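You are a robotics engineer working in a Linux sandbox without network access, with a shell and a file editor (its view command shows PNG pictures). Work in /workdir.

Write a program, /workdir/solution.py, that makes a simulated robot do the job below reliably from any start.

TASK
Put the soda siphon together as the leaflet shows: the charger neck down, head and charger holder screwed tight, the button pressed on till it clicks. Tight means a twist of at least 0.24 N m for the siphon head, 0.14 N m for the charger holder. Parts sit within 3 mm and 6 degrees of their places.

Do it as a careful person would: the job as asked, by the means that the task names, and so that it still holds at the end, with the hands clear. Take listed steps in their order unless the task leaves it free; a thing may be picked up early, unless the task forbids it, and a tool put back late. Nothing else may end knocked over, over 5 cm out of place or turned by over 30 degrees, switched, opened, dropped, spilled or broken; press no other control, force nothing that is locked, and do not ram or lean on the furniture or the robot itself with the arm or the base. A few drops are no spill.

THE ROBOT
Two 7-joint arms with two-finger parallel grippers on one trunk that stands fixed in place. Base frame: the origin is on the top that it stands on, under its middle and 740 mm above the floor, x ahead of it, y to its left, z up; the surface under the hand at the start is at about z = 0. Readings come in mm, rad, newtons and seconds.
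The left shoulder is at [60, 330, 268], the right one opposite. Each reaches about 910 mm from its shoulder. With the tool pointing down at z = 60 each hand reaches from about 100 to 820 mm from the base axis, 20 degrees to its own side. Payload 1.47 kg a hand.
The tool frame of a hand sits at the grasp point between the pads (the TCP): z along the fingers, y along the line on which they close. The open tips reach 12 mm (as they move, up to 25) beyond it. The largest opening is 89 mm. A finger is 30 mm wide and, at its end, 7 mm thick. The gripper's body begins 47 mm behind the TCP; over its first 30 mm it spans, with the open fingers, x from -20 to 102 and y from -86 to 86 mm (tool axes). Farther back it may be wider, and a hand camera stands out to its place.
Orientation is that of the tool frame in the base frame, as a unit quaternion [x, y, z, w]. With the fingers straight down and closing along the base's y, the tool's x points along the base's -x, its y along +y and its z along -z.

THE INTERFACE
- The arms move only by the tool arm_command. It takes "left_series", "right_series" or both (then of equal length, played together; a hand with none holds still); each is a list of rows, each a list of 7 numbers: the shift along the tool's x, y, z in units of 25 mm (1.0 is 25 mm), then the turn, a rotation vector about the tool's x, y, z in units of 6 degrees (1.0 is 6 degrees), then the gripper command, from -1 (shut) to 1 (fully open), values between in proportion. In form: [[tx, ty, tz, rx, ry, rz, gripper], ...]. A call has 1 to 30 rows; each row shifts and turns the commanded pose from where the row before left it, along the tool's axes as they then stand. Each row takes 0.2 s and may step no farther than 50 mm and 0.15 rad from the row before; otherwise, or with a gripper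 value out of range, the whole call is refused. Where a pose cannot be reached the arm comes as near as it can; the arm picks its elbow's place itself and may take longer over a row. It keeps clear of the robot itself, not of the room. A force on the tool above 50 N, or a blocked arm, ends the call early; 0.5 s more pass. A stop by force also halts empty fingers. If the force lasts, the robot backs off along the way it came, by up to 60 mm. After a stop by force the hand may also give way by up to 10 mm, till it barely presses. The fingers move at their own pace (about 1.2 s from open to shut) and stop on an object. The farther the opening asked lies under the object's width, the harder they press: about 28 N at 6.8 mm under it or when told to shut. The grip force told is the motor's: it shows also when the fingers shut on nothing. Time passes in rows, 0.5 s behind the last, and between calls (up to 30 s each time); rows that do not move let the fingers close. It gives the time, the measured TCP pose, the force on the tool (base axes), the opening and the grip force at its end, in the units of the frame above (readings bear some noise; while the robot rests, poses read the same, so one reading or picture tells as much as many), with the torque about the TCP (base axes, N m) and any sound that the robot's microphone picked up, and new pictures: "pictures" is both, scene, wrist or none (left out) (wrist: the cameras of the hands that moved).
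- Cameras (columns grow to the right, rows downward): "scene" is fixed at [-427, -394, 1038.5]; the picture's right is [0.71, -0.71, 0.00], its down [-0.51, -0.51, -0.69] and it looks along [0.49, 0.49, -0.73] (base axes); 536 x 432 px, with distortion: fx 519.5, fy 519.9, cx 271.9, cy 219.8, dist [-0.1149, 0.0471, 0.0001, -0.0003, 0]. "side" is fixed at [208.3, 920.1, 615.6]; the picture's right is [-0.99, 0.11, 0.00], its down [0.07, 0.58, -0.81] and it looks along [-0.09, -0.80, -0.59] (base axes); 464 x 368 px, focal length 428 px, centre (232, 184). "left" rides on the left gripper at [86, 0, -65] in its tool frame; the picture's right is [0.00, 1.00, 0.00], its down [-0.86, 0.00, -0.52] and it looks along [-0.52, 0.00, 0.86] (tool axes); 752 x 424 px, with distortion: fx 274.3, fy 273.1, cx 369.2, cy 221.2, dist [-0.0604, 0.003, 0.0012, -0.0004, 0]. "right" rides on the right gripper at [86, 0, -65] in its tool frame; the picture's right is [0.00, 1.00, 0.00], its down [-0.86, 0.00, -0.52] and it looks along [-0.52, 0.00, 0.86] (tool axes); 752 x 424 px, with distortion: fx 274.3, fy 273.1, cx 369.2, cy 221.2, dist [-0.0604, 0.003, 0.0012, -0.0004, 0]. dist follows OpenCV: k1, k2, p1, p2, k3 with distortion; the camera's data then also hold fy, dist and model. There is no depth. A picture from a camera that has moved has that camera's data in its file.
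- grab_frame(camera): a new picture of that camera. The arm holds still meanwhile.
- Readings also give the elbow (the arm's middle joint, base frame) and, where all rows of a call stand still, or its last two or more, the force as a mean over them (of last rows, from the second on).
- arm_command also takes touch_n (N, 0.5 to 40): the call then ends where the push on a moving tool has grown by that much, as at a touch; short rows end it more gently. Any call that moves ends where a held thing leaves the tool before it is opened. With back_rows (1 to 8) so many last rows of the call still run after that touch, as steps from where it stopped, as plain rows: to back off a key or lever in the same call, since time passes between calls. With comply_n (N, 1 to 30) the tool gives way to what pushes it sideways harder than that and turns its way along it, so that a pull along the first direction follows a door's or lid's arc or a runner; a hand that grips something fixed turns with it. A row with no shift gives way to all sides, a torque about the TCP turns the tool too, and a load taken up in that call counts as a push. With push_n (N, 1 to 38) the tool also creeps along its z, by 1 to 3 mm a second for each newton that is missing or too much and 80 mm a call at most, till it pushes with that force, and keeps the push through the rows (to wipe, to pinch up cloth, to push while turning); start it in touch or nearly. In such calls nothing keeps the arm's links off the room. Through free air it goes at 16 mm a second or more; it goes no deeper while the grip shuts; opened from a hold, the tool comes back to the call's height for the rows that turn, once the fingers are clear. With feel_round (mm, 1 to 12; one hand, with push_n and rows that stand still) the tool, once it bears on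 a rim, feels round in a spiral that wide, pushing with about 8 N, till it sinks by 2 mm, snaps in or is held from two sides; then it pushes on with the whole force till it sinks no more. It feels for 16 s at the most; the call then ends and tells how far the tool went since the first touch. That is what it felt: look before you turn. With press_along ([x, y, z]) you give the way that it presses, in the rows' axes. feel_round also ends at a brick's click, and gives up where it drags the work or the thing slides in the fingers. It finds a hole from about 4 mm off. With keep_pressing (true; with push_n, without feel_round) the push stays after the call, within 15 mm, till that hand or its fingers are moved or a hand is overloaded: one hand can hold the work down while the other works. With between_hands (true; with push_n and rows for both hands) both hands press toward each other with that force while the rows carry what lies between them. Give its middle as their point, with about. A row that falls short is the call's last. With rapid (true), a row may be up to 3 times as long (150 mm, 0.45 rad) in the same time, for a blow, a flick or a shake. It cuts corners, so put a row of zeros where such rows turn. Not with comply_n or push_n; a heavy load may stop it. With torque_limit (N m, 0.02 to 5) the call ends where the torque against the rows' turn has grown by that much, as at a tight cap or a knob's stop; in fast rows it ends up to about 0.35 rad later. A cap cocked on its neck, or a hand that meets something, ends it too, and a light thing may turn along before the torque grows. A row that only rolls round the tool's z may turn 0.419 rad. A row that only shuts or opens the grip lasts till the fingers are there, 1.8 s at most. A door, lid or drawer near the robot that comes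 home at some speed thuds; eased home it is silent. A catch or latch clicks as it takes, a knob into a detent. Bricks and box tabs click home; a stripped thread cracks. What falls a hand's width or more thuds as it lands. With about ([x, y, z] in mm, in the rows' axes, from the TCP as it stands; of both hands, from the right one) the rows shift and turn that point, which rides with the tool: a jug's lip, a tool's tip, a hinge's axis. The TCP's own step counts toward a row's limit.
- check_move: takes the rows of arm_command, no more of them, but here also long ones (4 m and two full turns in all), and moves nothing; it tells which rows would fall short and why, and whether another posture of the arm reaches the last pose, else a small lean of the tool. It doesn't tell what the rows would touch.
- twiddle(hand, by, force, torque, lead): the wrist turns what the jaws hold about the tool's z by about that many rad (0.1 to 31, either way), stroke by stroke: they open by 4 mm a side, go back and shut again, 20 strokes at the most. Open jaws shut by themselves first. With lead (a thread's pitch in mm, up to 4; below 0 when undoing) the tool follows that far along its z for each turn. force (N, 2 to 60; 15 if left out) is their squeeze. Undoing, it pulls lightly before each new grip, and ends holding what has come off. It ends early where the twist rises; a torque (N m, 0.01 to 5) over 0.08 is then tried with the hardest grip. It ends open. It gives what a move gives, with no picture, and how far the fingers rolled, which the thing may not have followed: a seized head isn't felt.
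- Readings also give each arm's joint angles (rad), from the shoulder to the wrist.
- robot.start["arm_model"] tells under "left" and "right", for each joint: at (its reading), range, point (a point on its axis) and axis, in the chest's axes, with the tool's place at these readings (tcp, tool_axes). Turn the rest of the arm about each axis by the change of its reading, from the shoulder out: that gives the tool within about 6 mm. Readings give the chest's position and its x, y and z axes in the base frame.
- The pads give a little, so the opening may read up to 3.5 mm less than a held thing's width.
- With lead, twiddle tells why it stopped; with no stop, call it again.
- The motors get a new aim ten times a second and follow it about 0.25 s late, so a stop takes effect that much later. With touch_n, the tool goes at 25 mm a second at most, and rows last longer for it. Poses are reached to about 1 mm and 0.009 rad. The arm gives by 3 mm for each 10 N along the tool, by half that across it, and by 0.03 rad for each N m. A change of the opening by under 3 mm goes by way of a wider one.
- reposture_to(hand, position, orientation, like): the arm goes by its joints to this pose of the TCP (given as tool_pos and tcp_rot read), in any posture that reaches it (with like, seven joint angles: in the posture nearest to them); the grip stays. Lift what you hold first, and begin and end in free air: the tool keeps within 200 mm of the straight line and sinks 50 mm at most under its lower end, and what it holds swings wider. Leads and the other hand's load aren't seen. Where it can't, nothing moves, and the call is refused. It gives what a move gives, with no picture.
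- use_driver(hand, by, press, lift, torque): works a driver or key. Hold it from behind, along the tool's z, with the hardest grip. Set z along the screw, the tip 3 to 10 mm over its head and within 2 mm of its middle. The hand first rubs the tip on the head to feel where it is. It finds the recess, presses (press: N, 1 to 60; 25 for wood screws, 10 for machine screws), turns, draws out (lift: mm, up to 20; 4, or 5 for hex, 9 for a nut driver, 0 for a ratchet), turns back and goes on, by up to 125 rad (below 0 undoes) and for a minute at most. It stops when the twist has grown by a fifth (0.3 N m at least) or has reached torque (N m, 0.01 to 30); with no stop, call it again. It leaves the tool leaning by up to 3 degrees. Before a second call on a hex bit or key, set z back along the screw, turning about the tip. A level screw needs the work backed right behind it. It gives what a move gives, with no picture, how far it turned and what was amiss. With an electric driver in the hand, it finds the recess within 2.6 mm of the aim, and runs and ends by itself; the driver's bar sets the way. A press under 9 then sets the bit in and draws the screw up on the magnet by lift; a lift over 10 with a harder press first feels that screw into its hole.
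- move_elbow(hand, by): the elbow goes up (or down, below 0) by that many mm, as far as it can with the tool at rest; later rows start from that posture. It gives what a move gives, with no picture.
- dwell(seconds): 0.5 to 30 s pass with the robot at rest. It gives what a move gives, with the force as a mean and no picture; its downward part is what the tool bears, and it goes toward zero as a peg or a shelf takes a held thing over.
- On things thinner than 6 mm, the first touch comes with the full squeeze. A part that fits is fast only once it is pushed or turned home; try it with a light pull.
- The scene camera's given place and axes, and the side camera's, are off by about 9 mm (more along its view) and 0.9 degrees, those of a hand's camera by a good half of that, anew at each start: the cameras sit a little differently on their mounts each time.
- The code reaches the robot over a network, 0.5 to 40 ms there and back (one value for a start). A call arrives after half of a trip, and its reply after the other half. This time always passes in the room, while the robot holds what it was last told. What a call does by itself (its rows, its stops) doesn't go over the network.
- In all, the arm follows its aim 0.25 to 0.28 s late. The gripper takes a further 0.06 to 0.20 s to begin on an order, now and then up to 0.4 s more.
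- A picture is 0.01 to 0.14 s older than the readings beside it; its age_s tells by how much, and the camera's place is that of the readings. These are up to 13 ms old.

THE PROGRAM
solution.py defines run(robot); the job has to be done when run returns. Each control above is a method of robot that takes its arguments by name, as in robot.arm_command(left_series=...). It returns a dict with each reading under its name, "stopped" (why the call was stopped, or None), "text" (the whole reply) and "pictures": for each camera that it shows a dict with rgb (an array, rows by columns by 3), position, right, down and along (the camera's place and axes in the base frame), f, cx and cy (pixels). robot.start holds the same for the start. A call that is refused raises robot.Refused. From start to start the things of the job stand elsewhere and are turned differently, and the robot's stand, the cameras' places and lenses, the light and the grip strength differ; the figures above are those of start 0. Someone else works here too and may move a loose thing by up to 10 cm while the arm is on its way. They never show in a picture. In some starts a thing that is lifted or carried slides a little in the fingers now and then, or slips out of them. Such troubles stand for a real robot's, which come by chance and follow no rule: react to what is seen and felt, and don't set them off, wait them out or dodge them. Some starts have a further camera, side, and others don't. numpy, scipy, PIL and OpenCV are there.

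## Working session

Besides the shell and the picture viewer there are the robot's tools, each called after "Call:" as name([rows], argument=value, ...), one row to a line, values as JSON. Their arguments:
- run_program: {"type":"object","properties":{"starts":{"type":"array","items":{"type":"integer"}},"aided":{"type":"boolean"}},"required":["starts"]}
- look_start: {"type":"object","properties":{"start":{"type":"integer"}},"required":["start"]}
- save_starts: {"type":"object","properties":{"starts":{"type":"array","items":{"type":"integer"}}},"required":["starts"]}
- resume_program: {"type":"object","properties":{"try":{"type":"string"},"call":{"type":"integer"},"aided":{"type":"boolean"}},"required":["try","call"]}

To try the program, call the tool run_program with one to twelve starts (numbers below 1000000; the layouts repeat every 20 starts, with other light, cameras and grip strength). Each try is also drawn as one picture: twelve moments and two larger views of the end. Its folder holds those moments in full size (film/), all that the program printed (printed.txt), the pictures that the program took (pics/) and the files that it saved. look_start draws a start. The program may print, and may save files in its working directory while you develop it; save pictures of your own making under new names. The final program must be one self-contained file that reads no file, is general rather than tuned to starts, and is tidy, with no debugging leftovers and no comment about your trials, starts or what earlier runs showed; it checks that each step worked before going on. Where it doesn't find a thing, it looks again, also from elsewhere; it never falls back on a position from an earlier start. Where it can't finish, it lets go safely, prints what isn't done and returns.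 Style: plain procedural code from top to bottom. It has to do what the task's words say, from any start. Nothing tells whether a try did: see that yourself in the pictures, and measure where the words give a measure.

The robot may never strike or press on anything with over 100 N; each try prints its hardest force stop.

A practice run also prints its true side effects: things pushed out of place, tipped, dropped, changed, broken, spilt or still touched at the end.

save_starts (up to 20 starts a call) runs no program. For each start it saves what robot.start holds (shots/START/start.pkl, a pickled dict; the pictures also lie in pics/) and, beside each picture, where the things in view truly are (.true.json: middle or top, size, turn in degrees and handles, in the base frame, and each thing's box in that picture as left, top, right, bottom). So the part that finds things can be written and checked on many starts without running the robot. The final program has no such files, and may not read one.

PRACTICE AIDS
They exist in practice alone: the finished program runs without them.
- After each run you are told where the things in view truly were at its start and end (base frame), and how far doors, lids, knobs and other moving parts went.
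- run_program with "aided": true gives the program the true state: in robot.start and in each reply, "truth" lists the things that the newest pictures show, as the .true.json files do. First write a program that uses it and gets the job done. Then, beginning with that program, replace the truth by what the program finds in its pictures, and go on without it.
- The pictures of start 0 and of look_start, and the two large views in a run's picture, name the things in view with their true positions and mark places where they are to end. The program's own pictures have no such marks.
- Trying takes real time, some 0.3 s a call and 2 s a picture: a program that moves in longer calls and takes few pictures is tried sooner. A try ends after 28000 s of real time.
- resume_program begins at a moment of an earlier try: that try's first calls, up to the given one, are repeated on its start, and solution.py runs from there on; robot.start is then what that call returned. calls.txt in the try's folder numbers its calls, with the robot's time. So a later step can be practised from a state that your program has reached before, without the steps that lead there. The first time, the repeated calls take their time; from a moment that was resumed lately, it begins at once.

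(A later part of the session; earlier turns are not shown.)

```bash
cd /workdir; sed -n 1,330p dev/p1_arm.py
```

```text
"""Assemble the soda siphon: level tube, riser tube, gasket, head, button, charger, charger holder.

Units are mm, rad and newtons, in the base frame unless a name says otherwise.
"""
import math

import cv2
import numpy as np
from scipy import ndimage
from scipy.optimize import least_squares
from scipy.spatial import cKDTree
from scipy.spatial.transform import Rotation

HANDS = ('left', 'right')
UP = np.array([0.0, 0.0, 1.0])

state = {}   # the robot, its newest readings, what each hand holds, the hand cameras' mounts
world = {}   # name of a loose thing -> its pose, as last seen or set down
stack = {}   # name of a part that sits on the bottle -> its pose in the bottle's frame


class Trouble(Exception):
    """A step did not work, but may be tried again."""


class Stuck(Exception):
    """The job cannot go on."""


# ---------------------------------------------------------------- small geometry

def yaw_of(rot):
    return math.atan2(rot[1, 0], rot[0, 0])


def tilt_of(rot):
    return math.acos(np.clip(rot[2, 2], -1, 1))


def unit(v):
    return v / np.linalg.norm(v, axis=-1, keepdims=True)


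def turn_by(vector):
    return Rotation.from_rotvec(vector).as_matrix()


def turn_of(rot):
    return Rotation.from_matrix(rot).as_rotvec()


def heading(angle):
    return np.array([math.cos(angle), math.sin(angle), 0.0])


def tool_down(yaw, lean=0.0):
    """The tool pointing down, its camera looking toward yaw, its fingers leaning toward yaw."""
    return turn_by(UP * yaw) @ turn_by([0.0, -lean, 0.0]) @ np.diag([-1.0, 1.0, -1.0])


def standing(x, y, z=0.0, yaw=0.0):
    """The pose of an upright thing: the middle of its foot, and its axes."""
    return np.array([x, y, z], float), turn_by(UP * yaw)


def compose(outer, inner):
    return outer[0] + outer[1] @ inner[0], outer[1] @ inner[1]


def invert(pose):
    return -pose[1].T @ pose[0], pose[1].T


def shifted(pose, by):
    return pose[0] + np.asarray(by, float), pose[1]


# ---------------------------------------------------------------- kinematics

JOINT_POINTS = np.array([[0, 0, 0], [0, 0, 0], [0, 0, 293], [52.5, 0, 293],
                         [-25, 0, 635.5], [-25, 0, 635.5], [-101, 0, 732.5]])
TCP_AT_ZERO = np.array([-101, 0, 882.3])
TOOL_AT_ZERO = np.diag([-1.0, -1.0, 1.0])
JOINT_LOW = np.array([-3.054, -2.024, -3.054, -0.052, -3.054, -1.658, -3.054])
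JOINT_HIGH = np.array([3.054, 2.059, 3.054, 3.159, 3.054, 3.106, 3.054])
MIRROR = {'left': -1.0, 'right': 1.0}
WIDEST = 88.7


def shoulder(hand):
    return np.array([60.0, -330.0 * MIRROR[hand], 268.0])


def link_frames(hand, joints):
    """Turn and shift of each link from its place at zero angles, for many postures at once."""
    count = len(joints)
    rot, shift = np.tile(np.eye(3), (count, 1, 1)), np.tile(shoulder(hand), (count, 1))
    rots, shifts = [], []
    for i in range(7):
        angle = joints[:, i] * (MIRROR[hand] if i % 2 == 0 else 1.0)
        a, b = (0, 1) if i % 2 == 0 else (2, 0)
        turn = np.tile(np.eye(3), (count, 1, 1))
        turn[:, a, a] = turn[:, b, b] = np.cos(angle)
        turn[:, b, a], turn[:, a, b] = np.sin(angle), -np.sin(angle)
        pivot = shift + rot @ JOINT_POINTS[i]
        rot = rot @ turn
        shift = pivot - rot @ JOINT_POINTS[i]
        rots.append(rot)
        shifts.append(shift)
    return np.stack(rots, 1), np.stack(shifts, 1)


def tool_poses(hand, joints):
    rots, shifts = link_frames(hand, joints)
    return shifts[:, 6] + rots[:, 6] @ TCP_AT_ZERO, rots[:, 6] @ TOOL_AT_ZERO


def solve_joints(hand, places, rots, seeds, rounds=22):
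    """Postures near the seeds that reach the poses, and which of them do."""
    joints = np.array(seeds, float)
    for _ in range(rounds):
        link_rots, shifts = link_frames(hand, joints)
        tcp = shifts[:, 6] + link_rots[:, 6] @ TCP_AT_ZERO
        left_over = rots @ (link_rots[:, 6] @ TOOL_AT_ZERO).transpose(0, 2, 1)
        miss = np.hstack([(places - tcp) / 300, turn_of(left_over)])
        axes = np.stack([link_rots[:, i, :, 1] if i % 2 else link_rots[:, i, :, 2] * MIRROR[hand]
                         for i in range(7)], 1)
        pivots = shifts + np.einsum('nijk,ik->nij', link_rots, JOINT_POINTS)
        slope = np.concatenate([np.cross(axes, tcp[:, None] - pivots) / 300, axes], 2)
        normal = slope.transpose(0, 2, 1) @ slope + 1e-3 * np.eye(6)
        step = (slope @ np.linalg.solve(normal, miss[..., None]))[..., 0]
        step /= np.maximum(1, np.abs(step).max(1, keepdims=True) / 0.4)
        joints = np.clip(joints + step, JOINT_LOW + 0.04, JOINT_HIGH - 0.04)
    return joints, np.linalg.norm(miss, axis=1) < 3e-3


def seed_joints(hand, places, rots, swing):
    """Elbow-up postures that face the poses, the elbow swung aside by an angle."""
    wrists = places - 220 * rots[:, :, 2] - shoulder(hand)
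    joints = np.tile([0.0, -0.3, 0.0, 2.1, 0.0, 1.3, 0.0], (len(places), 1))
    joints[:, 0] = MIRROR[hand] * np.arctan2(wrists[:, 1], wrists[:, 0]) + swing
    joints[:, 2] = -swing
    rest = tool_poses(hand, joints)[1].transpose(0, 2, 1) @ rots
    joints[:, 6] = MIRROR[hand] * np.arctan2(rest[:, 1, 0] - rest[:, 0, 1], rest[:, 0, 0] + rest[:, 1, 1])
    return np.clip(joints, JOINT_LOW + 0.04, JOINT_HIGH - 0.04)


# ---------------------------------------------------------------- the robot's and the things' bulk

# link, x, y, z, radius: the right arm at zero angles; the left one is its mirror image
ARM_BALLS = np.array([
    [0, 0, 0, -60, 50], [0, 0, 0, 0, 54], [0, 0, 40, 0, 52],
    [1, 0, 85, 0, 52], [1, 0, 85, 60, 52], [1, 0, 70, 115, 50], [1, 0, 15, 130, 50],
    [2, 0, 0, 190, 50], [2, 25, 0, 245, 50], [2, 52, 0, 293, 52],
    [3, 52, -50, 293, 50], [3, 52, -95, 293, 48], [3, 10, -100, 350, 45], [3, -25, -90, 405, 48],
    [3, -25, -20, 415, 50], [3, -25, 0, 465, 48],
    [4, -25, 0, 510, 46], [4, -25, -50, 555, 36], [4, -25, -80, 600, 38], [4, -25, -65, 636, 44],
    [5, -25, -5, 636, 48], [5, -65, 0, 630, 48], [5, -101, 0, 615, 46], [5, -98, 0, 670, 46]])

# foot, axis, height, radius: the mast between the arms, and the arms' bases
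FIXED_CYLINDERS = [
    ([0, 0, 0], UP, 64, 50), ([0, 0, 0], UP, 90, 38), ([-88, 0, 86], UP, 36, 33),
    ([0, 0, 105], unit(np.array([-160.0, 0, 595])), 620, 24), ([-160, 0, 700], UP, 200, 26),
    ([-110, 0, 800], UP, 180, 95)]
for side in (330, -330):
    FIXED_CYLINDERS += [([60, side, 0], UP, 215, 49), ([60, side, 0], UP, 14, 66), ([-8, side, 0], UP, 65, 30)]
BRACKET_FOOT, BRACKET_SIZE = np.array([-7.0, 0.0, 88.0]), (162.0, 54.0, 24.0)
FIXED_BALLS = np.array([[*(np.array(foot) + axis * z), radius * 1.08] for foot, axis, height, radius in FIXED_CYLINDERS if height > 60
                        for z in np.linspace(min(0.7 * radius, height / 2), height - 0.4 * radius, 2 + int(2 * height / radius))])

# foot, height, radius of the upright cylinders that enclose each part
BULK = {
    'bottle': [((0, 0, 0), 122, 30), ((0, 0, 122), 18, 19)],
    'level tube': [((0, 0, 0), 41, 16)],
    'riser tube': [((0, 0, 0), 120, 6), ((0, 0, 120), 16, 13)],
    'gasket': [((0, 0, 0), 8, 15.5)],
    'head': [((0, 0, 0), 48, 25.5), ((0, 0, 48), 22, 13.5), ((41, 0, 25), 21, 11), ((41, 0, 46), 9, 5), ((61, 0, 26), 13, 8), ((74, 0, 13), 22, 9)],
    'button': [((0, 0, 0), 15, 9.5)],
    'charger': [((0, 0, 0), 64, 9)],
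    'holder': [((0, 0, 0), 72, 18)],
    'rack': [((0, 0, 0), 75, 10)],
}
TABLE_SIZE = (850.0, 1300.0)
RACK_SIZE = (220.0, 70.0, 40.0)
LEAFLET_SIZE = (420.0, 198.0, 265.0)
LEAFLET_SLOPE = math.radians(60)


def tip_reach(width):
    """How far the finger tips reach beyond the TCP at an opening; they swing on an arc."""
    return math.sqrt(55.0 ** 2 - (35.5 - (WIDEST - width) / 2) ** 2) - 30.0


def hand_balls(width):
    """x, y, z, radius in the tool frame, from the wrist to the finger tips."""
    half, tip = width / 2, tip_reach(width)
    balls = [[0, 0, -175, 43], [0, 0, -140, 43], [0, 46, -165, 14], [0, -46, -165, 14], [-40, 0, -100, 29],
             [96, 0, -80, 25], [62, 0, -108, 12], [0, 0, -70, 24]]
    for s in (-1, 1):
        balls += [[0, s * 18, -108, 35], [0, s * 29, -70, 25], [0, s * (43 + 0.37 * width), -40 - 0.31 * width, 13],
                  [0, s * (32 + 0.42 * width), -31 - 0.25 * width, 14], [0, s * (half + 12), tip - 46, 15]]
        balls += [[x, s * (half + 6.5), tip - back, 6.5] for x in (-8.5, 0, 8.5) for back in (32, 23, 14)]
        balls += [[x, s * (half + 3.5), tip - 3.5, 3.5] for x in (-11.5, -4, 4, 11.5)]
    return np.array(balls, float)


def load_balls(name, grip):
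    """Balls round a held part; grip is its pose in the tool frame."""
    balls = []
    for foot, height, radius in BULK[name]:
        inset = min(height / 2, 0.7 * radius)
        for z in np.linspace(inset, height - inset, 1 + int(height / max(radius, 8))):
            balls.append([*(grip[0] + grip[1] @ (np.array(foot) + UP * z)), radius])
    return np.array(balls)


def robot_balls(hand, joints, in_tool):
    rots, shifts = link_frames(hand, joints)
    links = ARM_BALLS[:, 0].astype(int)
    arm = np.einsum('nkij,kj->nki', rots[:, links], ARM_BALLS[:, 1:4] * [1, MIRROR[hand], 1]) + shifts[:, links]
    on_last_link = in_tool[:, :3] @ TOOL_AT_ZERO.T + TCP_AT_ZERO
    tool = on_last_link @ rots[:, 6].transpose(0, 2, 1) + shifts[:, 6, None]
    return np.concatenate([arm, tool], 1), np.concatenate([ARM_BALLS[:, 4], in_tool[:, 3]])


def cylinder_distance(points, foot, axis, height, radius):
    offset = points - np.asarray(foot, float)
    along = offset @ axis
    out = np.sqrt(np.maximum(np.einsum('...i,...i', offset, offset) - along ** 2, 0)) - radius
    over = np.abs(along - height / 2) - height / 2
    return np.hypot(np.maximum(out, 0), np.maximum(over, 0)) + np.minimum(np.maximum(out, over), 0)


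def box_distance(local, size):
    out = np.abs(local - UP * size[2] / 2) - np.array(size) / 2
    return np.linalg.norm(np.maximum(out, 0), axis=-1) + np.minimum(out.max(-1), 0)


def pieces_of(name, pose):
    """A thing and, for the bottle, the parts that sit on it by now, each with its pose."""
    return [(name, pose)] + [(part, compose(pose, place)) for part, place in stack.items() if name == 'bottle']


def thing_distance(points, name, pose):
    local = (points - pose[0]) @ pose[1]
    if name == 'leaflet':
        before_face = local[..., 2] * math.cos(LEAFLET_SLOPE) - (local[..., 1] + LEAFLET_SIZE[1] / 2) * math.sin(LEAFLET_SLOPE)
        return np.maximum(box_distance(local, LEAFLET_SIZE), before_face) - 4
    distance = np.min([cylinder_distance(points, place + rot @ foot, rot[:, 2], height, radius)
                       for piece, (place, rot) in pieces_of(name, pose) for foot, height, radius in BULK[piece]], 0)
    return np.minimum(distance, box_distance(local, RACK_SIZE) - 2) if name == 'rack' else distance


def room_distance(points, skip=()):
    """Distance of points from the things on the table and from the robot's fixed parts."""
    distance = np.min([cylinder_distance(points, *cylinder) for cylinder in FIXED_CYLINDERS], 0)
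    distance = np.minimum(distance, box_distance(points - BRACKET_FOOT, BRACKET_SIZE))
    for name, pose in world.items():
        if name not in skip:
            distance = np.minimum(distance, thing_distance(points, name, pose))
    return distance


def wall_distance(points):
    """The wall runs along the table's far edge."""
    centre, axes = state['table']
    return TABLE_SIZE[0] / 2 - 10 - (points - centre) @ axes[:, 0]


def base_distance(points):
    """Distance from the zone round each arm's base that the robot does not let a hand enter."""
    along = np.maximum(np.abs(points[..., 0] - 52) - 22, 0)
    return np.sqrt(along ** 2 + (np.abs(points[..., 1]) - 330) ** 2 + (points[..., 2] - 64) ** 2) - 74


def on_table(points, margin):
    centre, axes = state['table']
    return (np.abs((points - centre) @ axes)[..., :2] < np.array(TABLE_SIZE) / 2 - margin).all(-1)


def ball_gaps(centres, radii, other_centres, other_radii):
    squares = (np.einsum('nki,nki->nk', centres, centres)[:, :, None] - 2 * centres @ other_centres.transpose(0, 2, 1)
               + np.einsum('nki,nki->nk', other_centres, other_centres)[:, None])
    return (np.sqrt(np.maximum(squares, 0)) - radii[:, None] - other_radii).min((1, 2))


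def clearance(hand, joints, width, load=None, near=(), table=True, beside=None):
    """The least gap that each posture leaves to the room, the other arm and the arm itself.

    The things named in near may be all but touched. Without table, so may the table, by fingers and load.
    Beside is the other arm's posture, if not its present one."""
    if len(joints) > 200:
        return np.concatenate([clearance(hand, joints[i:i + 200], width, load, near, table, beside)
                               for i in range(0, len(joints), 200)])
    in_tool = hand_balls(width) if load is None else np.vstack([hand_balls(width), load_balls(*load)])
    centres, radii = robot_balls(hand, joints, in_tool)
    wrist, flange = 16, len(ARM_BALLS)
    gap = (room_distance(centres[:, 7:], near) - radii[7:]).min(1)
    fingers = slice(flange, flange + len(hand_balls(width)))
    closes = [(thing_distance(centres[:, 7:], name, world[name]) - radii[7:]).min(1) for name in near]
    for close in closes + [(base_distance(centres[:, fingers]) - radii[fingers]).min(1) - 3]:
        gap = np.minimum(gap, np.where(close > -2, close + 18, close))
    heights = centres[:, 7:, 2] - radii[7:] - state['keep above']
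    gap = np.minimum(gap, heights[:, :None if table else flange + 1].min(1))
    gap = np.minimum(gap, (wall_distance(centres) - radii).min(1))
    gap = np.minimum(gap, np.hypot(*(centres[:, 20, :2] - shoulder(hand)[:2]).T) - 40)
    gap = np.minimum(gap, ball_gaps(centres[:, wrist:], radii[wrist:], centres[:, :7], radii[:7]) - 4)
    gap = np.minimum(gap, ball_gaps(centres[:, flange + 4:], radii[flange + 4:], centres[:, 7:17], radii[7:17]))
    other = other_hand(hand)
    others, other_radii = robot_balls(other, (joints_of(other) if beside is None else beside)[None], hand_balls(WIDEST))
    return np.minimum(gap, ball_gaps(centres, radii, others, other_radii) - 6)


# ---------------------------------------------------------------- readings and plain moves

def other_hand(hand):
    return 'right' if hand == 'left' else 'left'


def joints_of(hand):
    return np.array(state['now'][hand + '_joint angles'], float)


def tool_of(hand):
    now = state['now']
    return np.array(now[hand + '_tool_pos'], float), Rotation.from_quat(now[hand + '_tcp_rot']).as_matrix()


def opening_of(hand):
    return state['now'][hand + '_opening']
```

```bash
cd /workdir; sed -n 330,620p dev/p1_arm.py
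```

```text
    return state['now'][hand + '_opening']


def grip_value(width):
    return float(np.clip(2 * width / WIDEST - 1, -1, 1))


def rows_to(hand, goal, stride, twist=0.12, start=None):
    """Rows that lead the tool straight to a pose, from where it stands or from another start."""
    place, rot = start or tool_of(hand)
    way, turn = goal[0] - place, turn_of(rot.T @ goal[1])
    count = max(1, math.ceil(np.linalg.norm(way) / stride), math.ceil(np.linalg.norm(turn) / twist))
    rows = []
    for _ in range(count):
        step = np.concatenate([rot.T @ way / count / 25, np.degrees(turn) / count / 6])
        rows.append([*map(float, step), grip_value(state['width'][hand])])
        rot = rot @ turn_by(turn / count)
    return rows


def in_reach(hand, path):
    """Whether the robot itself says that it can follow a path from where the tool stands."""
    rows = [row for start, goal in zip([None] + path[1:], path[1:]) for row in rows_to(hand, goal, 25.0, 0.5, start)]
    text = state['robot'].check_move(**{hand + '_series': rows[:30]})['text'] if rows else ''
    if 'fall short' in text: log('  check_move:', text[:200])  #DEV
    return 'fall short' not in text


def roll_rows(hand, angle, step):
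    count = max(1, math.ceil(abs(angle) / step))
    return [[0.0] * 5 + [math.degrees(angle / count) / 6, grip_value(state['width'][hand])] for _ in range(count)]


def still_rows(hand, count):
    return [[0.0] * 6 + [grip_value(state['width'][hand])] for _ in range(count)]


def take_reply(hand, reply):
    """Note a move's readings and sounds, and whether the hand still has its load. Returns why it was stopped."""
    state['now'] = reply
    state['heard'] += ' '.join(line for line in reply['text'].splitlines() if line.startswith('heard'))
    log_call(hand)  #DEV
    if state['load'][hand] and (opening_of(hand) < 4 or 'left the tool' in (reply['stopped'] or '')):
        name, grip = state['load'][hand]
        state['load'][hand], state['last seen'][name] = None, compose(tool_of(hand), grip)[0]
        raise Trouble(f'the {name} left the fingers')
    return reply['stopped']


def play(hand, rows, **options):
    """Run rows; returns why they were stopped, or None."""
    for first in range(0, len(rows), 30):
        stopped = take_reply(hand, state['robot'].arm_command(**{hand + '_series': rows[first:first + 30]}, **options))
        if stopped:
            return stopped
    return None


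def slide(hand, goal, stride=20.0, within=4.0):
    """Move the tool straight through free air, and once or twice more if it ends too far from the goal."""
    for _ in range(3):
        if play(hand, rows_to(hand, goal, stride) + still_rows(hand, int(within < 1))):
            raise Trouble(f'the {hand} hand was stopped on its way')
        off = np.linalg.norm(tool_of(hand)[0] - goal[0])
        if off < within or off > 12:
            break
    if off > 5:
        raise Trouble(f'the {hand} hand fell short')


def feel_toward(hand, goal, force, stride=4.0):
    """Move the tool straight to a pose, but only till it touches something. Returns whether it did."""
    touched = bool(play(hand, rows_to(hand, goal, stride), touch_n=force))
    if not touched and np.linalg.norm(tool_of(hand)[0] - goal[0]) > 5:
        raise Trouble(f'the {hand} hand fell short')
    return touched


def set_fingers(hand, width):
    if width != state['width'][hand]:
        state['width'][hand] = width
        play(hand, still_rows(hand, 1))


# ---------------------------------------------------------------- planned moves

# joints 2 to 6 of an arm that is drawn up, loosely and tightly
FOLDS = [(-0.45, 0.0, 1.95, 0.0, 1.65), (-0.9, 0.0, 2.2, 0.0, 1.8)]
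JOINT_SWEEP = np.array([1, 1, 1, 1, 0.7, 0.7, 0.35])   # how much room a turn of each joint sweeps


def raised(hand, joints, fold):
    """A posture high over the table that faces the same way."""
    wrist = robot_balls(hand, joints[None], np.zeros((0, 4)))[0][0, 20] - shoulder(hand)
    return np.array([MIRROR[hand] * math.atan2(wrist[1], wrist[0]), *fold, joints[6]])


def passing_postures(hand, start, goal, count, scatter):
    """Postures, by chance, that a route may pass: near its ends, and high up between them."""
    dice = state['dice']
    overs = np.array([[raised(hand, end, fold) for end in (start, goal)] for fold in FOLDS])
    ends = overs[0] + dice.uniform(-0.2, 1.2, (count, 1, 1)) * (overs[1] - overs[0])
    share = dice.uniform(-1, 2, (count, 1))
    postures = (ends[:, 0] + np.clip(share, 0, 1) * (ends[:, 1] - ends[:, 0])
                + np.maximum(-share, 0) * (start - ends[:, 0]) + np.maximum(share - 1, 0) * (goal - ends[:, 1]))
    postures += scatter * dice.normal(size=(count, 7)) * dice.uniform(0, 1, (count, 1)) * [0.4, 0.3, 0.4, 0.3, 0.3, 0.3, 0.9]
    return np.clip(postures, JOINT_LOW + 0.1, JOINT_HIGH - 0.1)


def nearby_postures(hand, tree, count):
    """Postures, by chance, with the tool a little higher than and aside from where routes of a tree end."""
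    dice = state['dice']
    tips = np.array([tree[k][-1] for k in dice.integers(len(tree), size=count)])
    places, rots = tool_poses(hand, tips)
    return solve_joints(hand, places + dice.normal(70 * UP, 70, (count, 3)), rots, tips + dice.normal(0, 0.1, (count, 7)), 4)[0]


def advance(starts, targets, clear):
    """Which share of the way from each start to its target is clear."""
    starts, ways = np.broadcast_arrays(starts, targets - starts)
    counts = 1 + (np.abs(ways * JOINT_SWEEP).max(1) / 0.04).astype(int)
    done, alive = np.zeros(len(ways), int), np.arange(len(ways))
    while len(alive):
        shares = np.minimum((done[alive, None] + np.arange(1, 7)) / counts[alive, None], 1)
        postures = starts[alive, None] + shares[..., None] * ways[alive, None]
        passed = np.cumprod(clear(postures.reshape(-1, 7)).reshape(shares.shape), 1)
        done[alive] += passed.sum(1)
        alive = alive[passed.all(1) & (done[alive] < counts[alive])]
    return np.minimum(done / counts, 1)


def grow(tree, targets, clear):
    """Add to a tree of routes one toward each target. Returns the new routes, and which of them reach their targets."""
    tips = np.array([route[-1] for route in tree])
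    nearest = np.linalg.norm((targets[:, None] - tips) * JOINT_SWEEP, axis=2).argmin(1)
    shares = advance(tips[nearest], targets, clear)
    stops = tips[nearest] + np.where(shares < 1, 0.8 * shares, 1)[:, None] * (targets - tips[nearest])
    routes = [tree[k] + [stop] for k, stop in zip(nearest, stops)]
    tree += [route for route, share in zip(routes, shares) if share > 0]
    return routes, shares == 1


def route_length(route):
    return np.linalg.norm(np.diff(route, axis=0) * JOINT_SWEEP, axis=1).sum()


def shortened(route, clear):
    """A route with its corners cut where that is clear."""
    stops = np.vstack([np.linspace(a, b, 3, endpoint=False) for a, b in zip(route, route[1:])] + [route[-1]])
    kept = [0]
    while kept[-1] < len(stops) - 1:
        reached = np.flatnonzero(advance(stops[kept[-1]], stops[kept[-1] + 1:], clear) == 1)
        kept.append(kept[-1] + 1 + max(reached, default=0))
    return list(stops[kept])


def find_route(hand, goal, width, load):
    """Postures to pass on the way to a goal posture, or None. Routes are grown from both ends till two meet."""
    ends = np.array([joints_of(hand), goal])
    end_places, end_gaps = tool_poses(hand, ends)[0], clearance(hand, ends, width, load)

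    def clear(postures):
        """A route keeps 22 mm clear, but near its ends it need be no clearer than they are."""
        far = np.linalg.norm(tool_poses(hand, postures)[0][:, None] - end_places, axis=2)
        return clearance(hand, postures, width, load) >= np.minimum((end_gaps - 1.5 + 0.12 * far).min(1), 22)

    if end_gaps[1] < 1:
        return None
    if advance(ends[0], ends[1:], clear)[0] == 1:
        return [goal]
    trees = [[ends[0]]], [[ends[1]]]
    for attempt in range(80):
        side = attempt % 2
        targets = [passing_postures(hand, *ends, 16, min(0.7 + 0.1 * attempt, 2.0)), nearby_postures(hand, trees[side], 10)]
        outward = grow(trees[side], np.vstack(targets + state['trail'][hand][-6:] * (attempt < 6)), clear)[0]
        inward, met = grow(trees[1 - side], np.array([route[-1] for route in outward]), clear)
        if met.any():
            route = min((outward[k] + inward[k][-2::-1] for k in np.flatnonzero(met)), key=route_length)
            return shortened(shortened(route if side else route[::-1], clear)[::-1], clear)[1:]
    return None


def travel(hand, goal):
    """Go by the joints to a posture; returns whether the arm got there."""
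    route = find_route(hand, goal, opening_of(hand), state['load'][hand])
    if route is None:
        log('no route', hand, goal)  #DEV
        return False
    last = joints_of(hand)
    for corner in route:
        state['trail'][hand].append(last)
        legs = 1 + int(max(np.abs(corner - last)[:6].max() / 1.0, abs(corner[6] - last[6]) / 2.6))
        for joints in np.linspace(last, corner, legs + 1)[1:]:
            places, rots = tool_poses(hand, joints[None])
            try:
                reply = state['robot'].reposture_to(
                    hand=hand, position=places[0].tolist(),
                    orientation=Rotation.from_matrix(rots[0]).as_quat().tolist(), like=joints.tolist())
            except state['robot'].Refused as refusal:
                log('refused', hand, places[0], joints, refusal)  #DEV
                return False
            if take_reply(hand, reply):
                return False
            log_posture(hand, joints)  #DEV
        last = corner
    return True


def park_postures(hand):
    """Drawn-up postures that keep off the wall, those turned farthest to the arm's own side first."""
    roll = float(np.clip(joints_of(hand)[6], -2.0, 2.0))
    postures = np.array([[bearing, *fold, roll] for bearing in np.arange(-1.1, 1.0, 0.25) for fold in FOLDS])
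    centres, radii = robot_balls(hand, postures * [1, 1, 1, 1, 1, 1, 0], np.array([[0, 0, -80, 125.0]]))
    return postures[(wall_distance(centres) - radii).min(1) > 25]


def park(hand, postures=None):
    for goal in park_postures(hand)[:6] if postures is None else postures:
        if np.abs(joints_of(hand) - goal)[:6].max() < 0.05 or travel(hand, goal):
            return True
    return False


def rate_paths(hand, paths, width, load, near, beside):
    """Rate paths, each a list of tool poses joined by straight moves. The load counts at a path's start only.

    Returns (rating, index, postures), best first, for those that are in reach and clear."""
    swings = (0.0, -0.9, 0.9)
    places = np.array([[pose[0] for pose in path] for path in paths] * len(swings))
    rots = np.array([[pose[1] for pose in path] for path in paths] * len(swings))
    postures = np.zeros((*places.shape[:2], 7))
    postures[:, -1] = seed_joints(hand, places[:, -1], rots[:, -1], np.repeat(swings, len(paths)))
    gap = np.full(len(places), 30.0)
    alive = np.flatnonzero(np.linalg.norm(places[:, -1] - shoulder(hand), axis=1) < 950)
    for k in reversed(range(places.shape[1])):
        if not len(alive):
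            return []
        last = k == places.shape[1] - 1
        seeds = postures[alive, k if last else k + 1]
        postures[alive, k], reached = solve_joints(hand, places[alive, k], rots[alive, k], seeds, 22 if last else 6)
        alive = alive[reached]
        if len(alive):
            gaps = clearance(hand, postures[alive, k], width, None if k else load, near if k else (), False, beside)
            gap[alive] = np.minimum(gap[alive], gaps)
            alive = alive[gap[alive] > 2]
    margin = np.minimum(postures - JOINT_LOW, JOINT_HIGH - postures).min((1, 2))
    stretched, cramped = np.maximum(0.7 - postures[:, :, 3].min(1), 0), postures[:, :, 3].max(1) > 2.94
    rating = (np.minimum(gap, 22) + 40 * np.minimum(margin, 0.35) - 30 * stretched - 6 * cramped
              - 2.5 * np.abs(postures[:, -1, 2]) - 2.5 * np.abs(postures[:, -1, 4]))
    return [(rating[i], i % len(paths), postures[i]) for i in alive[np.argsort(-rating[alive])]]


def waiting_posture(hand, choice):
    """Where an arm may wait: from 0, far to its own side, to 1, far to the other."""
    postures = park_postures(hand)
    return postures[round(choice * (len(postures) - 1))]


def best_way(hand, paths, width, near, beside, load=None):
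    """The best path for a hand while the other arm has the posture beside, leaving out those tried in vain; or None."""
    for rating, i, postures in rate_paths(hand, paths, width, load, near, beside) if paths else ():
        if not any(hand == other and np.abs((postures[0] - tried) * [1, 1, 1, 1, 1, 1, 0.15]).max() < 0.25
                   for other, tried in state['tried']):
            return {'rating': rating, 'hand': hand, 'path': paths[i], 'postures': postures, 'width': width, 'beside': beside}
    return None


def best_of(ways):
    return max(filter(None, ways), key=lambda way: way['rating'], default=None)


def set_out(plan, *arguments):
    """Plan a way and bring its hand to the start of it; plan anew where the arms cannot get there."""
    for _ in range(8):
        way = plan(*arguments)
        if way is None:
            state['tried'].clear()
            break
        hand, other = way['hand'], other_hand(way['hand'])
        log(plan.__name__, *[a for a in arguments[:1] if isinstance(a, str)], hand, 'rating %.0f' % way['rating'], way['postures'][0], 'tool z', way['path'][-1][1][:, 2])  #DEV
        state['tried'].append((hand, way['postures'][0]))
        if state['load'][hand] is None:
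            set_fingers(hand, way['width'])
        if way['beside'] is None or park(other, [way['beside']]) or (park(hand) and park(other, [way['beside']])):
            if travel(hand, way['postures'][0]) and in_reach(hand, way['path']):
                return way
    raise Trouble('the arms found no way there')
```

```bash
cd /workdir; cat dev/p2_camera.py dev/p3_table.py dev/p4_shapes.py
```

```text
# ---------------------------------------------------------------- cameras

def make_view(name, picture):
    """A picture with its camera's data. The true place of a camera is its told one times its mount."""
    told = (np.array(picture['position'], float),
            Rotation.from_matrix(np.array([picture['right'], picture['down'], picture['along']]).T).as_matrix())
    lens = np.array([[picture['f'], 0, picture['cx']], [0, picture.get('fy', picture['f']), picture['cy']], [0, 0, 1]])
    view = {'name': name, 'rgb': np.asarray(picture['rgb'], np.uint8), 'told': told, 'lens': lens,
            'dist': np.array(picture.get('dist', np.zeros(5)), float), 'size': np.shape(picture['rgb'])[:2],
            'joints': {hand: joints_of(hand) for hand in HANDS}, 'openings': {hand: opening_of(hand) for hand in HANDS}}
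    if name in HANDS:
        view['tool'], view['held'] = tool_of(name), state['load'][name]
        state.setdefault(name + ' view', view)
    return view


def planned_view(hand, joints, tool):
    """What the hand's camera would be from another posture."""
    known = state[hand + ' view']
    view = {key: known[key] for key in ('name', 'lens', 'dist', 'size')}
    view.update(tool=tool, told=compose(tool, compose(invert(known['tool']), known['told'])),
                joints={hand: joints, other_hand(hand): joints_of(other_hand(hand))},
                openings={hand: opening_of(hand) for hand in HANDS})
    return view


def take_view(name):
    reply = state['robot'].grab_frame(camera=name)
    view = make_view(name, reply['pictures'][name])
    keep_view(view, reply)  #DEV
    return view


def camera_of(view):
    mount = state['mount'].get(view['name'])
    return view['told'] if mount is None else compose(view['told'], mount)


def project(view, points):
    """Pixels of points, and which of them lie in the picture."""
    place, rot = camera_of(view)
    local = (points - place) @ rot
    depth = np.maximum(local[..., 2], 1e-3)
    x, y = np.clip(local[..., 0] / depth, -3, 3), np.clip(local[..., 1] / depth, -3, 3)
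    k1, k2, p1, p2, k3 = view['dist']
    r2 = x * x + y * y
    swell = 1 + r2 * (k1 + r2 * (k2 + r2 * k3))
    lens = view['lens']
    u = lens[0, 0] * (x * swell + 2 * p1 * x * y + p2 * (r2 + 2 * x * x)) + lens[0, 2]
    v = lens[1, 1] * (y * swell + p1 * (r2 + 2 * y * y) + 2 * p2 * x * y) + lens[1, 2]
    rows, columns = view['size']
    inside = (local[..., 2] > 5) & (r2 < 3.5) & (u > 1) & (u < columns - 2) & (v > 1) & (v < rows - 2)
    return np.stack([u, v], -1), inside


def lens_rays(view, pixels):
    """Directions of pixels in the camera's own axes."""
    flat = cv2.undistortPointsIter(np.array(pixels, float).reshape(-1, 1, 2), view['lens'], view['dist'], None, None,
                                   (cv2.TERM_CRITERIA_COUNT, 20, 0)).reshape(-1, 2)
    return unit(np.column_stack([flat, np.ones(len(flat))]))


def on_level(view, pixels, height):
    """Where the pixels' rays meet a level plane."""
    place, rot = camera_of(view)
    rays = lens_rays(view, pixels) @ rot.T
    return place + rays * ((height - place[2]) / np.minimum(rays[:, 2], -1e-3))[:, None]


def sample(image, pixels):
    """Values of an image between its pixels."""
    flat = pixels.reshape(-1, 2).astype(np.float32)
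    grid = np.pad(flat, ((0, -len(flat) % 1024), (0, 0))).reshape(-1, 1024, 2)
    values = cv2.remap(image, grid, None, cv2.INTER_LINEAR, borderMode=cv2.BORDER_REPLICATE)
    return values.reshape(-1, *image.shape[2:])[:len(flat)].reshape(*pixels.shape[:-1], *image.shape[2:])


def robot_depth(view, rays, fingers=True):
    """How far rays from a camera go till they meet the robot, with or without the fingers of the camera's own hand."""
    if 'balls' not in view:
        view['balls'] = [FIXED_BALLS]
        for hand in HANDS:
            centres, radii = robot_balls(hand, view['joints'][hand][None], hand_balls(view['openings'][hand]))
            view['balls'].append(np.column_stack([centres[0], radii])[:16 if hand == view['name'] else None])
    balls = np.vstack(view['balls'])
    if fingers and view['name'] in HANDS:
        own = hand_balls(view['openings'][view['name']])[8:]
        own = own[own[:, 2] > -65] + [0, 0, 0, 2.0 if view['name'] in state['mount'] else 6.0]
        balls = np.vstack([balls, np.column_stack([view['tool'][0] + own[:, :3] @ view['tool'][1].T, own[:, 3]])])
    offsets = (balls[:, :3] - camera_of(view)[0]).astype(np.float32)
    grazing = np.sqrt(np.maximum((offsets ** 2).sum(1) - balls[:, 3] ** 2, 1)).astype(np.float32)
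    along = rays.astype(np.float32) @ offsets.T
    return np.where(along > grazing, along, np.float32(1e4)).min(-1)


def depth_map(view, solids=()):
    """How far each pixel sees before the robot, or one of these solids, is in the way."""
    rows, columns = view['size']
    place, rot = camera_of(view)
    grid = np.mgrid[1:rows:4, 1:columns:4][::-1].transpose(1, 2, 0)
    rays = lens_rays(view, grid.reshape(-1, 2)) @ rot.T
    depth = np.min([robot_depth(view, rays)] + [cast_on(solid, place, rays)[0] for solid in solids], 0)
    return cv2.resize(depth.reshape(grid.shape[:2]).astype(np.float32), (columns, rows), interpolation=cv2.INTER_NEAREST)


# ---------------------------------------------------------------- finding how the hand cameras really sit

def features_of(view):
    if 'features' not in view:
        grey = cv2.cvtColor(view['rgb'], cv2.COLOR_RGB2GRAY)
        finder = cv2.SIFT_create(1500, contrastThreshold=0.02, enable_precise_upscale=True)
        spots, marks = finder.detectAndCompute(grey, (depth_map(view) > 2000).astype(np.uint8))
        if len(spots) < 2:
            view['features'] = np.zeros((0, 3)), None
        else:
            view['features'] = lens_rays(view, [spot.pt for spot in spots]), np.sqrt(marks / marks.sum(1, keepdims=True))
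    return view['features']


def matched_rays(views):
    """Pairs of rays to the same spot: for each, the indices of both views and both rays."""
    pairs = []
    for i, first in enumerate(views):
        for j, second in enumerate(views[:i]):
            (rays_a, marks_a), (rays_b, marks_b) = features_of(first), features_of(second)
            if marks_a is None or marks_b is None or np.linalg.norm(first['told'][0] - second['told'][0]) < 40:
                continue
            unlike = np.sqrt(np.maximum(2 - 2 * marks_a @ marks_b.T, 0))
            best, ranked = unlike.argmin(1), np.partition(unlike, 1, axis=1)
            good = (ranked[:, 0] < 0.8 * ranked[:, 1]) & (unlike.argmin(0)[best] == np.arange(len(best)))
            pairs += [[i, j, *rays_a[k], *rays_b[best[k]]] for k in np.flatnonzero(good)]
    return np.array(pairs).reshape(-1, 8)


def meet_rays(views, pairs):
    """Where paired rays come nearest, by how many pixels they miss, and whether they cross well."""
    cameras = [camera_of(view) for view in views]
    places, rots = np.array([c[0] for c in cameras]), np.array([c[1] for c in cameras])
    i, j = pairs[:, 0].astype(int), pairs[:, 1].astype(int)
    a, b = np.einsum('nij,nj->ni', rots[i], pairs[:, 2:5]), np.einsum('nij,nj->ni', rots[j], pairs[:, 5:8])
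    base, normal = places[j] - places[i], np.cross(a, b)
    sine = np.linalg.norm(normal, axis=1) + 1e-9
    far_a = (np.cross(base, b) * normal).sum(1) / sine ** 2
    far_b = (np.cross(base, a) * normal).sum(1) / sine ** 2
    miss = 274 * (base * normal).sum(1) / sine / np.hypot(far_a, far_b)
    sound = (np.minimum(far_a, far_b) > 60) & (np.maximum(far_a, far_b) < 2000) & (sine > 0.06)
    return (places[i] + a * far_a[:, None] + places[j] + b * far_b[:, None]) / 2, miss, sound


def calibrate(views):
    """Fit both hand cameras' mounts so that rays to the same spots meet. Returns those spots."""
    pairs = matched_rays(views)
    doubt = np.tile([6.0] * 3 + [0.012] * 3, 2)

    def misses(values, chosen):
        for hand, six in zip(HANDS, (values * doubt).reshape(2, 6)):
            state['mount'][hand] = six[:3], turn_by(six[3:])
        return np.concatenate([meet_rays(views, chosen)[1], 0.3 * values])

    values = np.zeros(12)
    for gate, scale in ((20, 4.0), (6, 1.0), (2, 0.4), (1.2, 0.3)):
        misses(values, pairs)
        _, miss, sound = meet_rays(views, pairs)
        chosen = pairs[sound & (np.abs(miss) < gate)]
        fit = least_squares(misses, values, args=(chosen,), loss='cauchy', f_scale=scale)
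        values = fit.x
    misses(values, chosen)
    spread = 0.35 * np.sqrt(np.diag(np.linalg.inv(fit.jac.T @ fit.jac))) * doubt
    state['mount doubt'] = dict(zip(HANDS, spread.reshape(2, 6)[:, :3].max(1)))
    log('calibration', len(pairs), len(chosen), 'median miss', np.median(np.abs(fit.fun)), values * doubt * np.tile([1] * 3 + [57.3] * 3, 2), spread * np.tile([1] * 3 + [57.3] * 3, 2))  #DEV
    return meet_rays(views, chosen)[0]


# ---------------------------------------------------------------- the table and the wall behind it

def table_edgels(view):
    """Bits of edge where the table's yellow ends: their places on its level, outward directions and weights."""
    logs = cv2.GaussianBlur(np.log(view['rgb'].astype(np.float32) + 12), (0, 0), 1.5)
    yellow = logs @ np.array([0.5, 0.5, -1.0], np.float32)
    slope = np.stack([cv2.Scharr(yellow, -1, 1, 0), cv2.Scharr(yellow, -1, 0, 1)], -1) / 32
    ridge = cv2.Canny(*[(slope[..., i] * 20000).astype(np.int16) for i in (0, 1)], 100, 200, L2gradient=True) > 0
    pixels = np.argwhere(ridge & (depth_map(view) > 3000))[:, ::-1].astype(float)
    strength = np.linalg.norm(sample(slope, pixels), axis=1)
    inward = unit(sample(cv2.GaussianBlur(slope, (0, 0), 1.5), pixels))
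    inside = sample(logs, pixels + 4 * inward)
    red, yellow = inside[:, 0] - inside[:, 1], inside[:, 1] - inside[:, 2]
    like = (inside.mean(1) > 4.2) & (red > -0.07) & (red < 0.22) & (yellow > 0.08) & (yellow < 0.55)
    places = on_level(view, pixels, 0.0)
    along = on_level(view, pixels + inward @ [[0, -1], [1, 0]], 0.0) - places
    weights = like * np.minimum(strength / 0.02, 1) * np.minimum(np.linalg.norm(along, axis=1), 5)
    keep = (weights > 0) & (np.linalg.norm(places, axis=1) < 1350)
    return np.column_stack([places[:, :2], np.arctan2(along[:, 1], along[:, 0]) + math.pi / 2, weights])[keep]


def find_table(views):
    """Fit the table's rectangle to its edges in the pictures; the wall runs along the far edge."""
    edgels = np.vstack([table_edgels(view) for view in views])
    spots = np.column_stack([edgels[:, :2], 100 * np.cos(edgels[:, 2]), 100 * np.sin(edgels[:, 2])])
    crowds = np.array([edgels[near, 3].sum() for near in cKDTree(spots).query_ball_point(spots, 30)])
    edgels[:, 3] /= np.maximum(crowds / 40, 1)
    state['edgels'] = edgels  #DEV
    bins = np.arange(-1400.0, 1401, 5)
    best = -np.inf
    for yaw in np.radians(np.arange(-65, 65.1, 0.5)):
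        score, centre = 0.0, np.zeros(3)
        for angle, size in zip((yaw, yaw + math.pi / 2), TABLE_SIZE):
            agree = np.cos(edgels[:, 2] - angle)
            out = edgels[:, :2] @ heading(angle)[:2] - np.sign(agree) * size / 2
            votes = np.histogram(out, bins, weights=edgels[:, 3] * np.exp((np.abs(agree) - 1) / 0.01))[0]
            votes = ndimage.gaussian_filter1d(votes, 2.0) - ndimage.gaussian_filter1d(votes, 12.0)
            for stands_on_it in (shoulder('left'), shoulder('right'), 480 * heading(yaw)):
                votes[np.abs(bins[1:] - stands_on_it @ heading(angle)) > size / 2 - 20] = -np.inf
            score, centre = score + votes.max(), centre + heading(angle) * (bins[votes.argmax()] + 2.5)
        if score > best:
            best, state['table'] = score, (centre, turn_by(UP * yaw))
    state['table score'] = best  #DEV


# ---------------------------------------------------------------- what the things look like

PAINTS = {'table': (185, 175, 135), 'red': (200, 60, 45), 'dark red': (95, 28, 18), 'yellow': (225, 185, 45),
          'gold': (150, 105, 25), 'teal': (35, 110, 95), 'dark teal': (8, 35, 32), 'black': (40, 40, 42),
          'wood': (180, 120, 65), 'white': (225, 225, 222), 'cream': (190, 185, 165), 'grey': (175, 175, 175),
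          'hole': (85, 82, 75), 'bore': (50, 32, 8), 'chrome': (140, 138, 125)}
PAINT_NAMES = list(PAINTS)


def turned(*outline, foot=(0, 0, 0), axis=UP):
    """A turned solid. Its outline lists radius, height and the paint up to the next corner."""
    corners = np.array([corner[:2] for corner in outline], float)
    for i in range(1, len(corners)):
        if abs(corners[i, 1] - corners[i - 1, 1]) < 0.02:
            corners[i, 1] += 0.03
    axes = Rotation.align_vectors([axis], [UP])[0].as_matrix()
    return {'pose': (np.array(foot, float), axes), 'corners': corners,
            'paints': np.array([PAINT_NAMES.index(corner[2]) for corner in outline[:-1]])}


def rod(start, end, radius, paint):
    way = np.subtract(end, start, dtype=float)
    length = np.linalg.norm(way)
    return turned((0, 0, paint), (radius, 0, paint), (radius, length, paint), (0, length), foot=start, axis=way / length)


def block(middle, size, paint, axes=np.eye(3)):
    return {'pose': (np.array(middle, float), axes), 'half': np.array(size) / 2, 'paint': PAINT_NAMES.index(paint)}


SHAPES = {
    'bottle': [turned((0, 0, 'black'), (29, 0, 'black'), (29.8, 2, 'black'), (29.8, 11.5, 'teal'), (29.7, 102, 'teal'),
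                      (29.4, 104.5, 'teal'), (28, 111, 'teal'), (25, 115, 'teal'), (20, 122, 'teal'), (17, 126, 'teal'),
                      (17.7, 136, 'teal'), (16.3, 140, 'teal'), (13.5, 140, 'dark teal'), (13.5, 20, 'dark teal'), (0, 20))],
    'level tube': [turned((6.2, 0, 'white'), (10.3, 0, 'cream'), (12, 2, 'cream'), (12, 32, 'cream'), (16.6, 32, 'cream'),
                          (16.6, 41, 'white'), (8.7, 41, 'hole'), (8.7, 6, 'hole'), (6.2, 5, 'hole'), (6.2, 0))],
    'riser tube': [turned((2.3, 0, 'grey'), (4.3, 0, 'grey'), (4.3, 120, 'grey'), (13, 120, 'grey'), (13, 123, 'white'),
                          (6, 123, 'white'), (6, 135, 'white'), (5.2, 136, 'white'), (2.3, 136, 'black'), (2.3, 0))],
    'gasket': [turned((6.5, 1.4, 'red'), (15.9, 0.8, 'red'), (15.9, 7.2, 'red'), (6.5, 6.6, 'dark red'), (6.5, 1.4))],
    'head': [turned((0, 22, 'black'), (18, 22, 'black'), (18, -0.5, 'black'), (25.3, -0.5, 'black'), (25.3, 38.5, 'black'),
                    (23.8, 44.6, 'black'), (22.5, 46, 'black'), (13.2, 46, 'chrome'), (13.2, 63, 'chrome'), (12.2, 70, 'chrome'),
                    (10.5, 70, 'hole'), (10.5, 58, 'hole'), (4, 46, 'black'), (0, 46)),
             rod((41, 0, 26), (41, 0, 45.3), 10, 'black'), block((30, 0, 35), (20, 14.8, 14), 'black'),
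             rod((41, 0, 45.3), (41, 0, 55), 3.5, 'chrome'),
             rod((49, 0, 33), (68, 0, 31), 3.6, 'chrome'), rod((67, 0, 32), (77.2, 0, 16), 3.6, 'chrome')],
    'button': [turned((0, 13, 'bore'), (3.7, 2.8, 'gold'), (5.5, 1, 'yellow'), (9.4, 1, 'yellow'), (9.4, 13.6, 'yellow'),
                      (8.8, 14.4, 'yellow'), (0, 14.4))],
    'charger': [turned((0, 0, 'gold'), (3.9, 0, 'gold'), (3.9, 6, 'gold'), (5.2, 9.5, 'gold'), (8.7, 15, 'gold'), (8.7, 55.5, 'gold'),
                       (7.6, 59.6, 'gold'), (4.4, 63.3, 'gold'), (0, 64.3))],
    'holder': [turned((0, 66, 'hole'), (13.5, 66, 'hole'), (13.5, 0, 'chrome'), (18, 0, 'chrome'), (18.2, 36.6, 'black'),
                      (18.2, 59.6, 'chrome'), (18, 65, 'chrome'), (16.1, 69.6, 'chrome'), (12.4, 72, 'chrome'), (0, 72))],
    'rack': [block((0, 0, 20), RACK_SIZE, 'wood'), rod((0, 0, 40), (0, 0, 75), 7.5, 'chrome')],
    'leaflet': [block((0, -20.5, 134), (420, 299, 2), 'white', turn_by([LEAFLET_SLOPE, 0, 0]))],
}
HEIGHT = {name: max(foot[2] + height for foot, height, _ in bulk) for name, bulk in BULK.items()} | {'leaflet': LEAFLET_SIZE[2]}
SPAN = {name: height / 2 + 15 for name, height in HEIGHT.items()} | {'bottle': 190, 'head': 85, 'rack': 120, 'leaflet': 270}


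def solids_of(name, pose):
    return [dict(solid, pose=compose(place, solid['pose'])) for piece, place in pieces_of(name, pose) for solid in SHAPES[piece]]


def points_on(solid):
    """Points all over a turned solid, about 1.2 mm apart."""
    corners = solid['corners']
    rings = np.vstack([np.linspace(a, b, 1 + int(np.linalg.norm(b - a) / 1.2), endpoint=False) for a, b in zip(corners, corners[1:])])
    points = [radius * heading(angle) + UP * height for radius, height in rings
              for angle in np.linspace(0, 2 * math.pi, 2 + int(5.2 * radius))[1:]]
    return solid['pose'][0] + points @ solid['pose'][1].T


def skin_of(name, pose):
    if name + ' skin' not in state:
        state[name + ' skin'] = np.vstack([points_on(solid) for solid in SHAPES[name] if 'corners' in solid])
    return pose[0] + state[name + ' skin'] @ pose[1].T


def hand_solids(view, but):
    """The fingers of a camera's own hand, and what they hold unless it is the thing named."""
    width = view['openings'][view['name']]
    pads = [block((0, side * (width / 2 + 6), tip_reach(width) - 28), (30, 12, 56), 'black') for side in (-1, 1)]
    held = solids_of(*view['held']) if view['held'] and view['held'][0] != but else []
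    return [dict(solid, pose=compose(view['tool'], solid['pose'])) for solid in pads + held]


def cast_on(solid, origin, rays):
    """How far rays go till they meet a solid, and the paint and the normal there."""
    place, rot = solid['pose']
    start, ways = (origin - place) @ rot, rays @ rot
    if 'half' in solid:
        ways = np.where(np.abs(ways) < 1e-9, 1e-9, ways)
        enter, leave = [(side * np.sign(ways) * solid['half'] - start) / ways for side in (-1, 1)]
        far = np.where((enter.max(1) < leave.min(1)) & (enter.max(1) > 0), enter.max(1), np.inf)
        return far, np.full(len(rays), solid['paint']), -np.sign(ways) * np.eye(3)[enter.argmax(1)] @ rot.T
    (radii, heights), (widening, rise) = solid['corners'][:-1].T, np.diff(solid['corners'], axis=0).T
    at_start, growth = radii + (start[2] - heights) * widening / rise, ways[:, 2:] * widening / rise
    a = (ways[:, :2] ** 2).sum(1, keepdims=True) - growth ** 2
    b = (ways[:, :2] @ start[:2])[:, None] - at_start * growth
    square = b * b - a * (start[:2] @ start[:2] - at_start ** 2)
    fars = (-b - np.sign(rise) * np.sqrt(np.maximum(square, 0))) / np.where(a == 0, 1e-12, a)
    share = (start[2] + fars * ways[:, 2:] - heights) / rise
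    fars[(square < 0) | (share < 0) | (share > 1) | (fars < 0)] = np.inf
    piece, far = fars.argmin(1), fars.min(1)
    outward = unit((start + np.minimum(far, 1e4)[:, None] * ways) * [1, 1, 0] + 1e-9)
    return far, solid['paints'][piece], unit(outward * rise[piece, None] - UP * widening[piece, None]) @ rot.T


def cast(solids, origin, rays):
    """What rays meet first: one of the solids, or the table."""
    hits = [(-origin[2] / np.minimum(rays[:, 2], -1e-3), np.zeros(len(rays), int), np.tile(UP, (len(rays), 1)))]
    hits += [cast_on(solid, origin, rays) for solid in solids]
    first = np.argmin([hit[0] for hit in hits], 0), np.arange(len(rays))
    return [np.array(values)[first] for values in zip(*hits)]


def edges_of(solid, origin, spacing):
    """Spots where a solid may show an edge to a camera, and the edge's direction at each."""
    place, rot = solid['pose']
    spots, directions, lines = [], [], []
    if 'half' in solid:
        for along, a, b in np.ndindex(3, 2, 2):
            lines.append([np.roll([end, 2 * a - 1, 2 * b - 1], along) * solid['half'] for end in (-1, 1)])
    else:
        eye, corners = (origin - place) @ rot, solid['corners']
        for radius, height in corners[corners[:, 0] > 0]:
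            count = max(int(2 * math.pi * radius / spacing), 10)
            angles = (np.arange(count) + 0.5) * 2 * math.pi / count + math.atan2(eye[1], eye[0])
            ring = np.column_stack([np.cos(angles), np.sin(angles), np.zeros(count)])
            spots.append(radius * ring + UP * height)
            directions.append(np.cross(UP, ring))
        for (r0, z0), (r1, z1) in zip(corners, corners[1:]):
            cosine = (r0 + (eye[2] - z0) * (r1 - r0) / (z1 - z0)) / (math.hypot(*eye[:2]) + 1e-9)
            for side in (-1, 1) if z1 > z0 and abs(cosine) < 1 else ():
                out = heading(math.atan2(eye[1], eye[0]) + side * math.acos(cosine))
                lines.append([r0 * out + UP * z0, r1 * out + UP * z1])
    for start, end in lines:
        count = round(np.linalg.norm(np.cross(end - start, unit(start - (origin - place) @ rot))) / spacing)
        spots.append(start + np.outer((np.arange(count) + 0.5) / max(count, 1), end - start))
        directions.append(np.tile(unit(end - start), (count, 1)))
    return np.vstack(spots) @ rot.T + place, np.vstack(directions) @ rot.T
```

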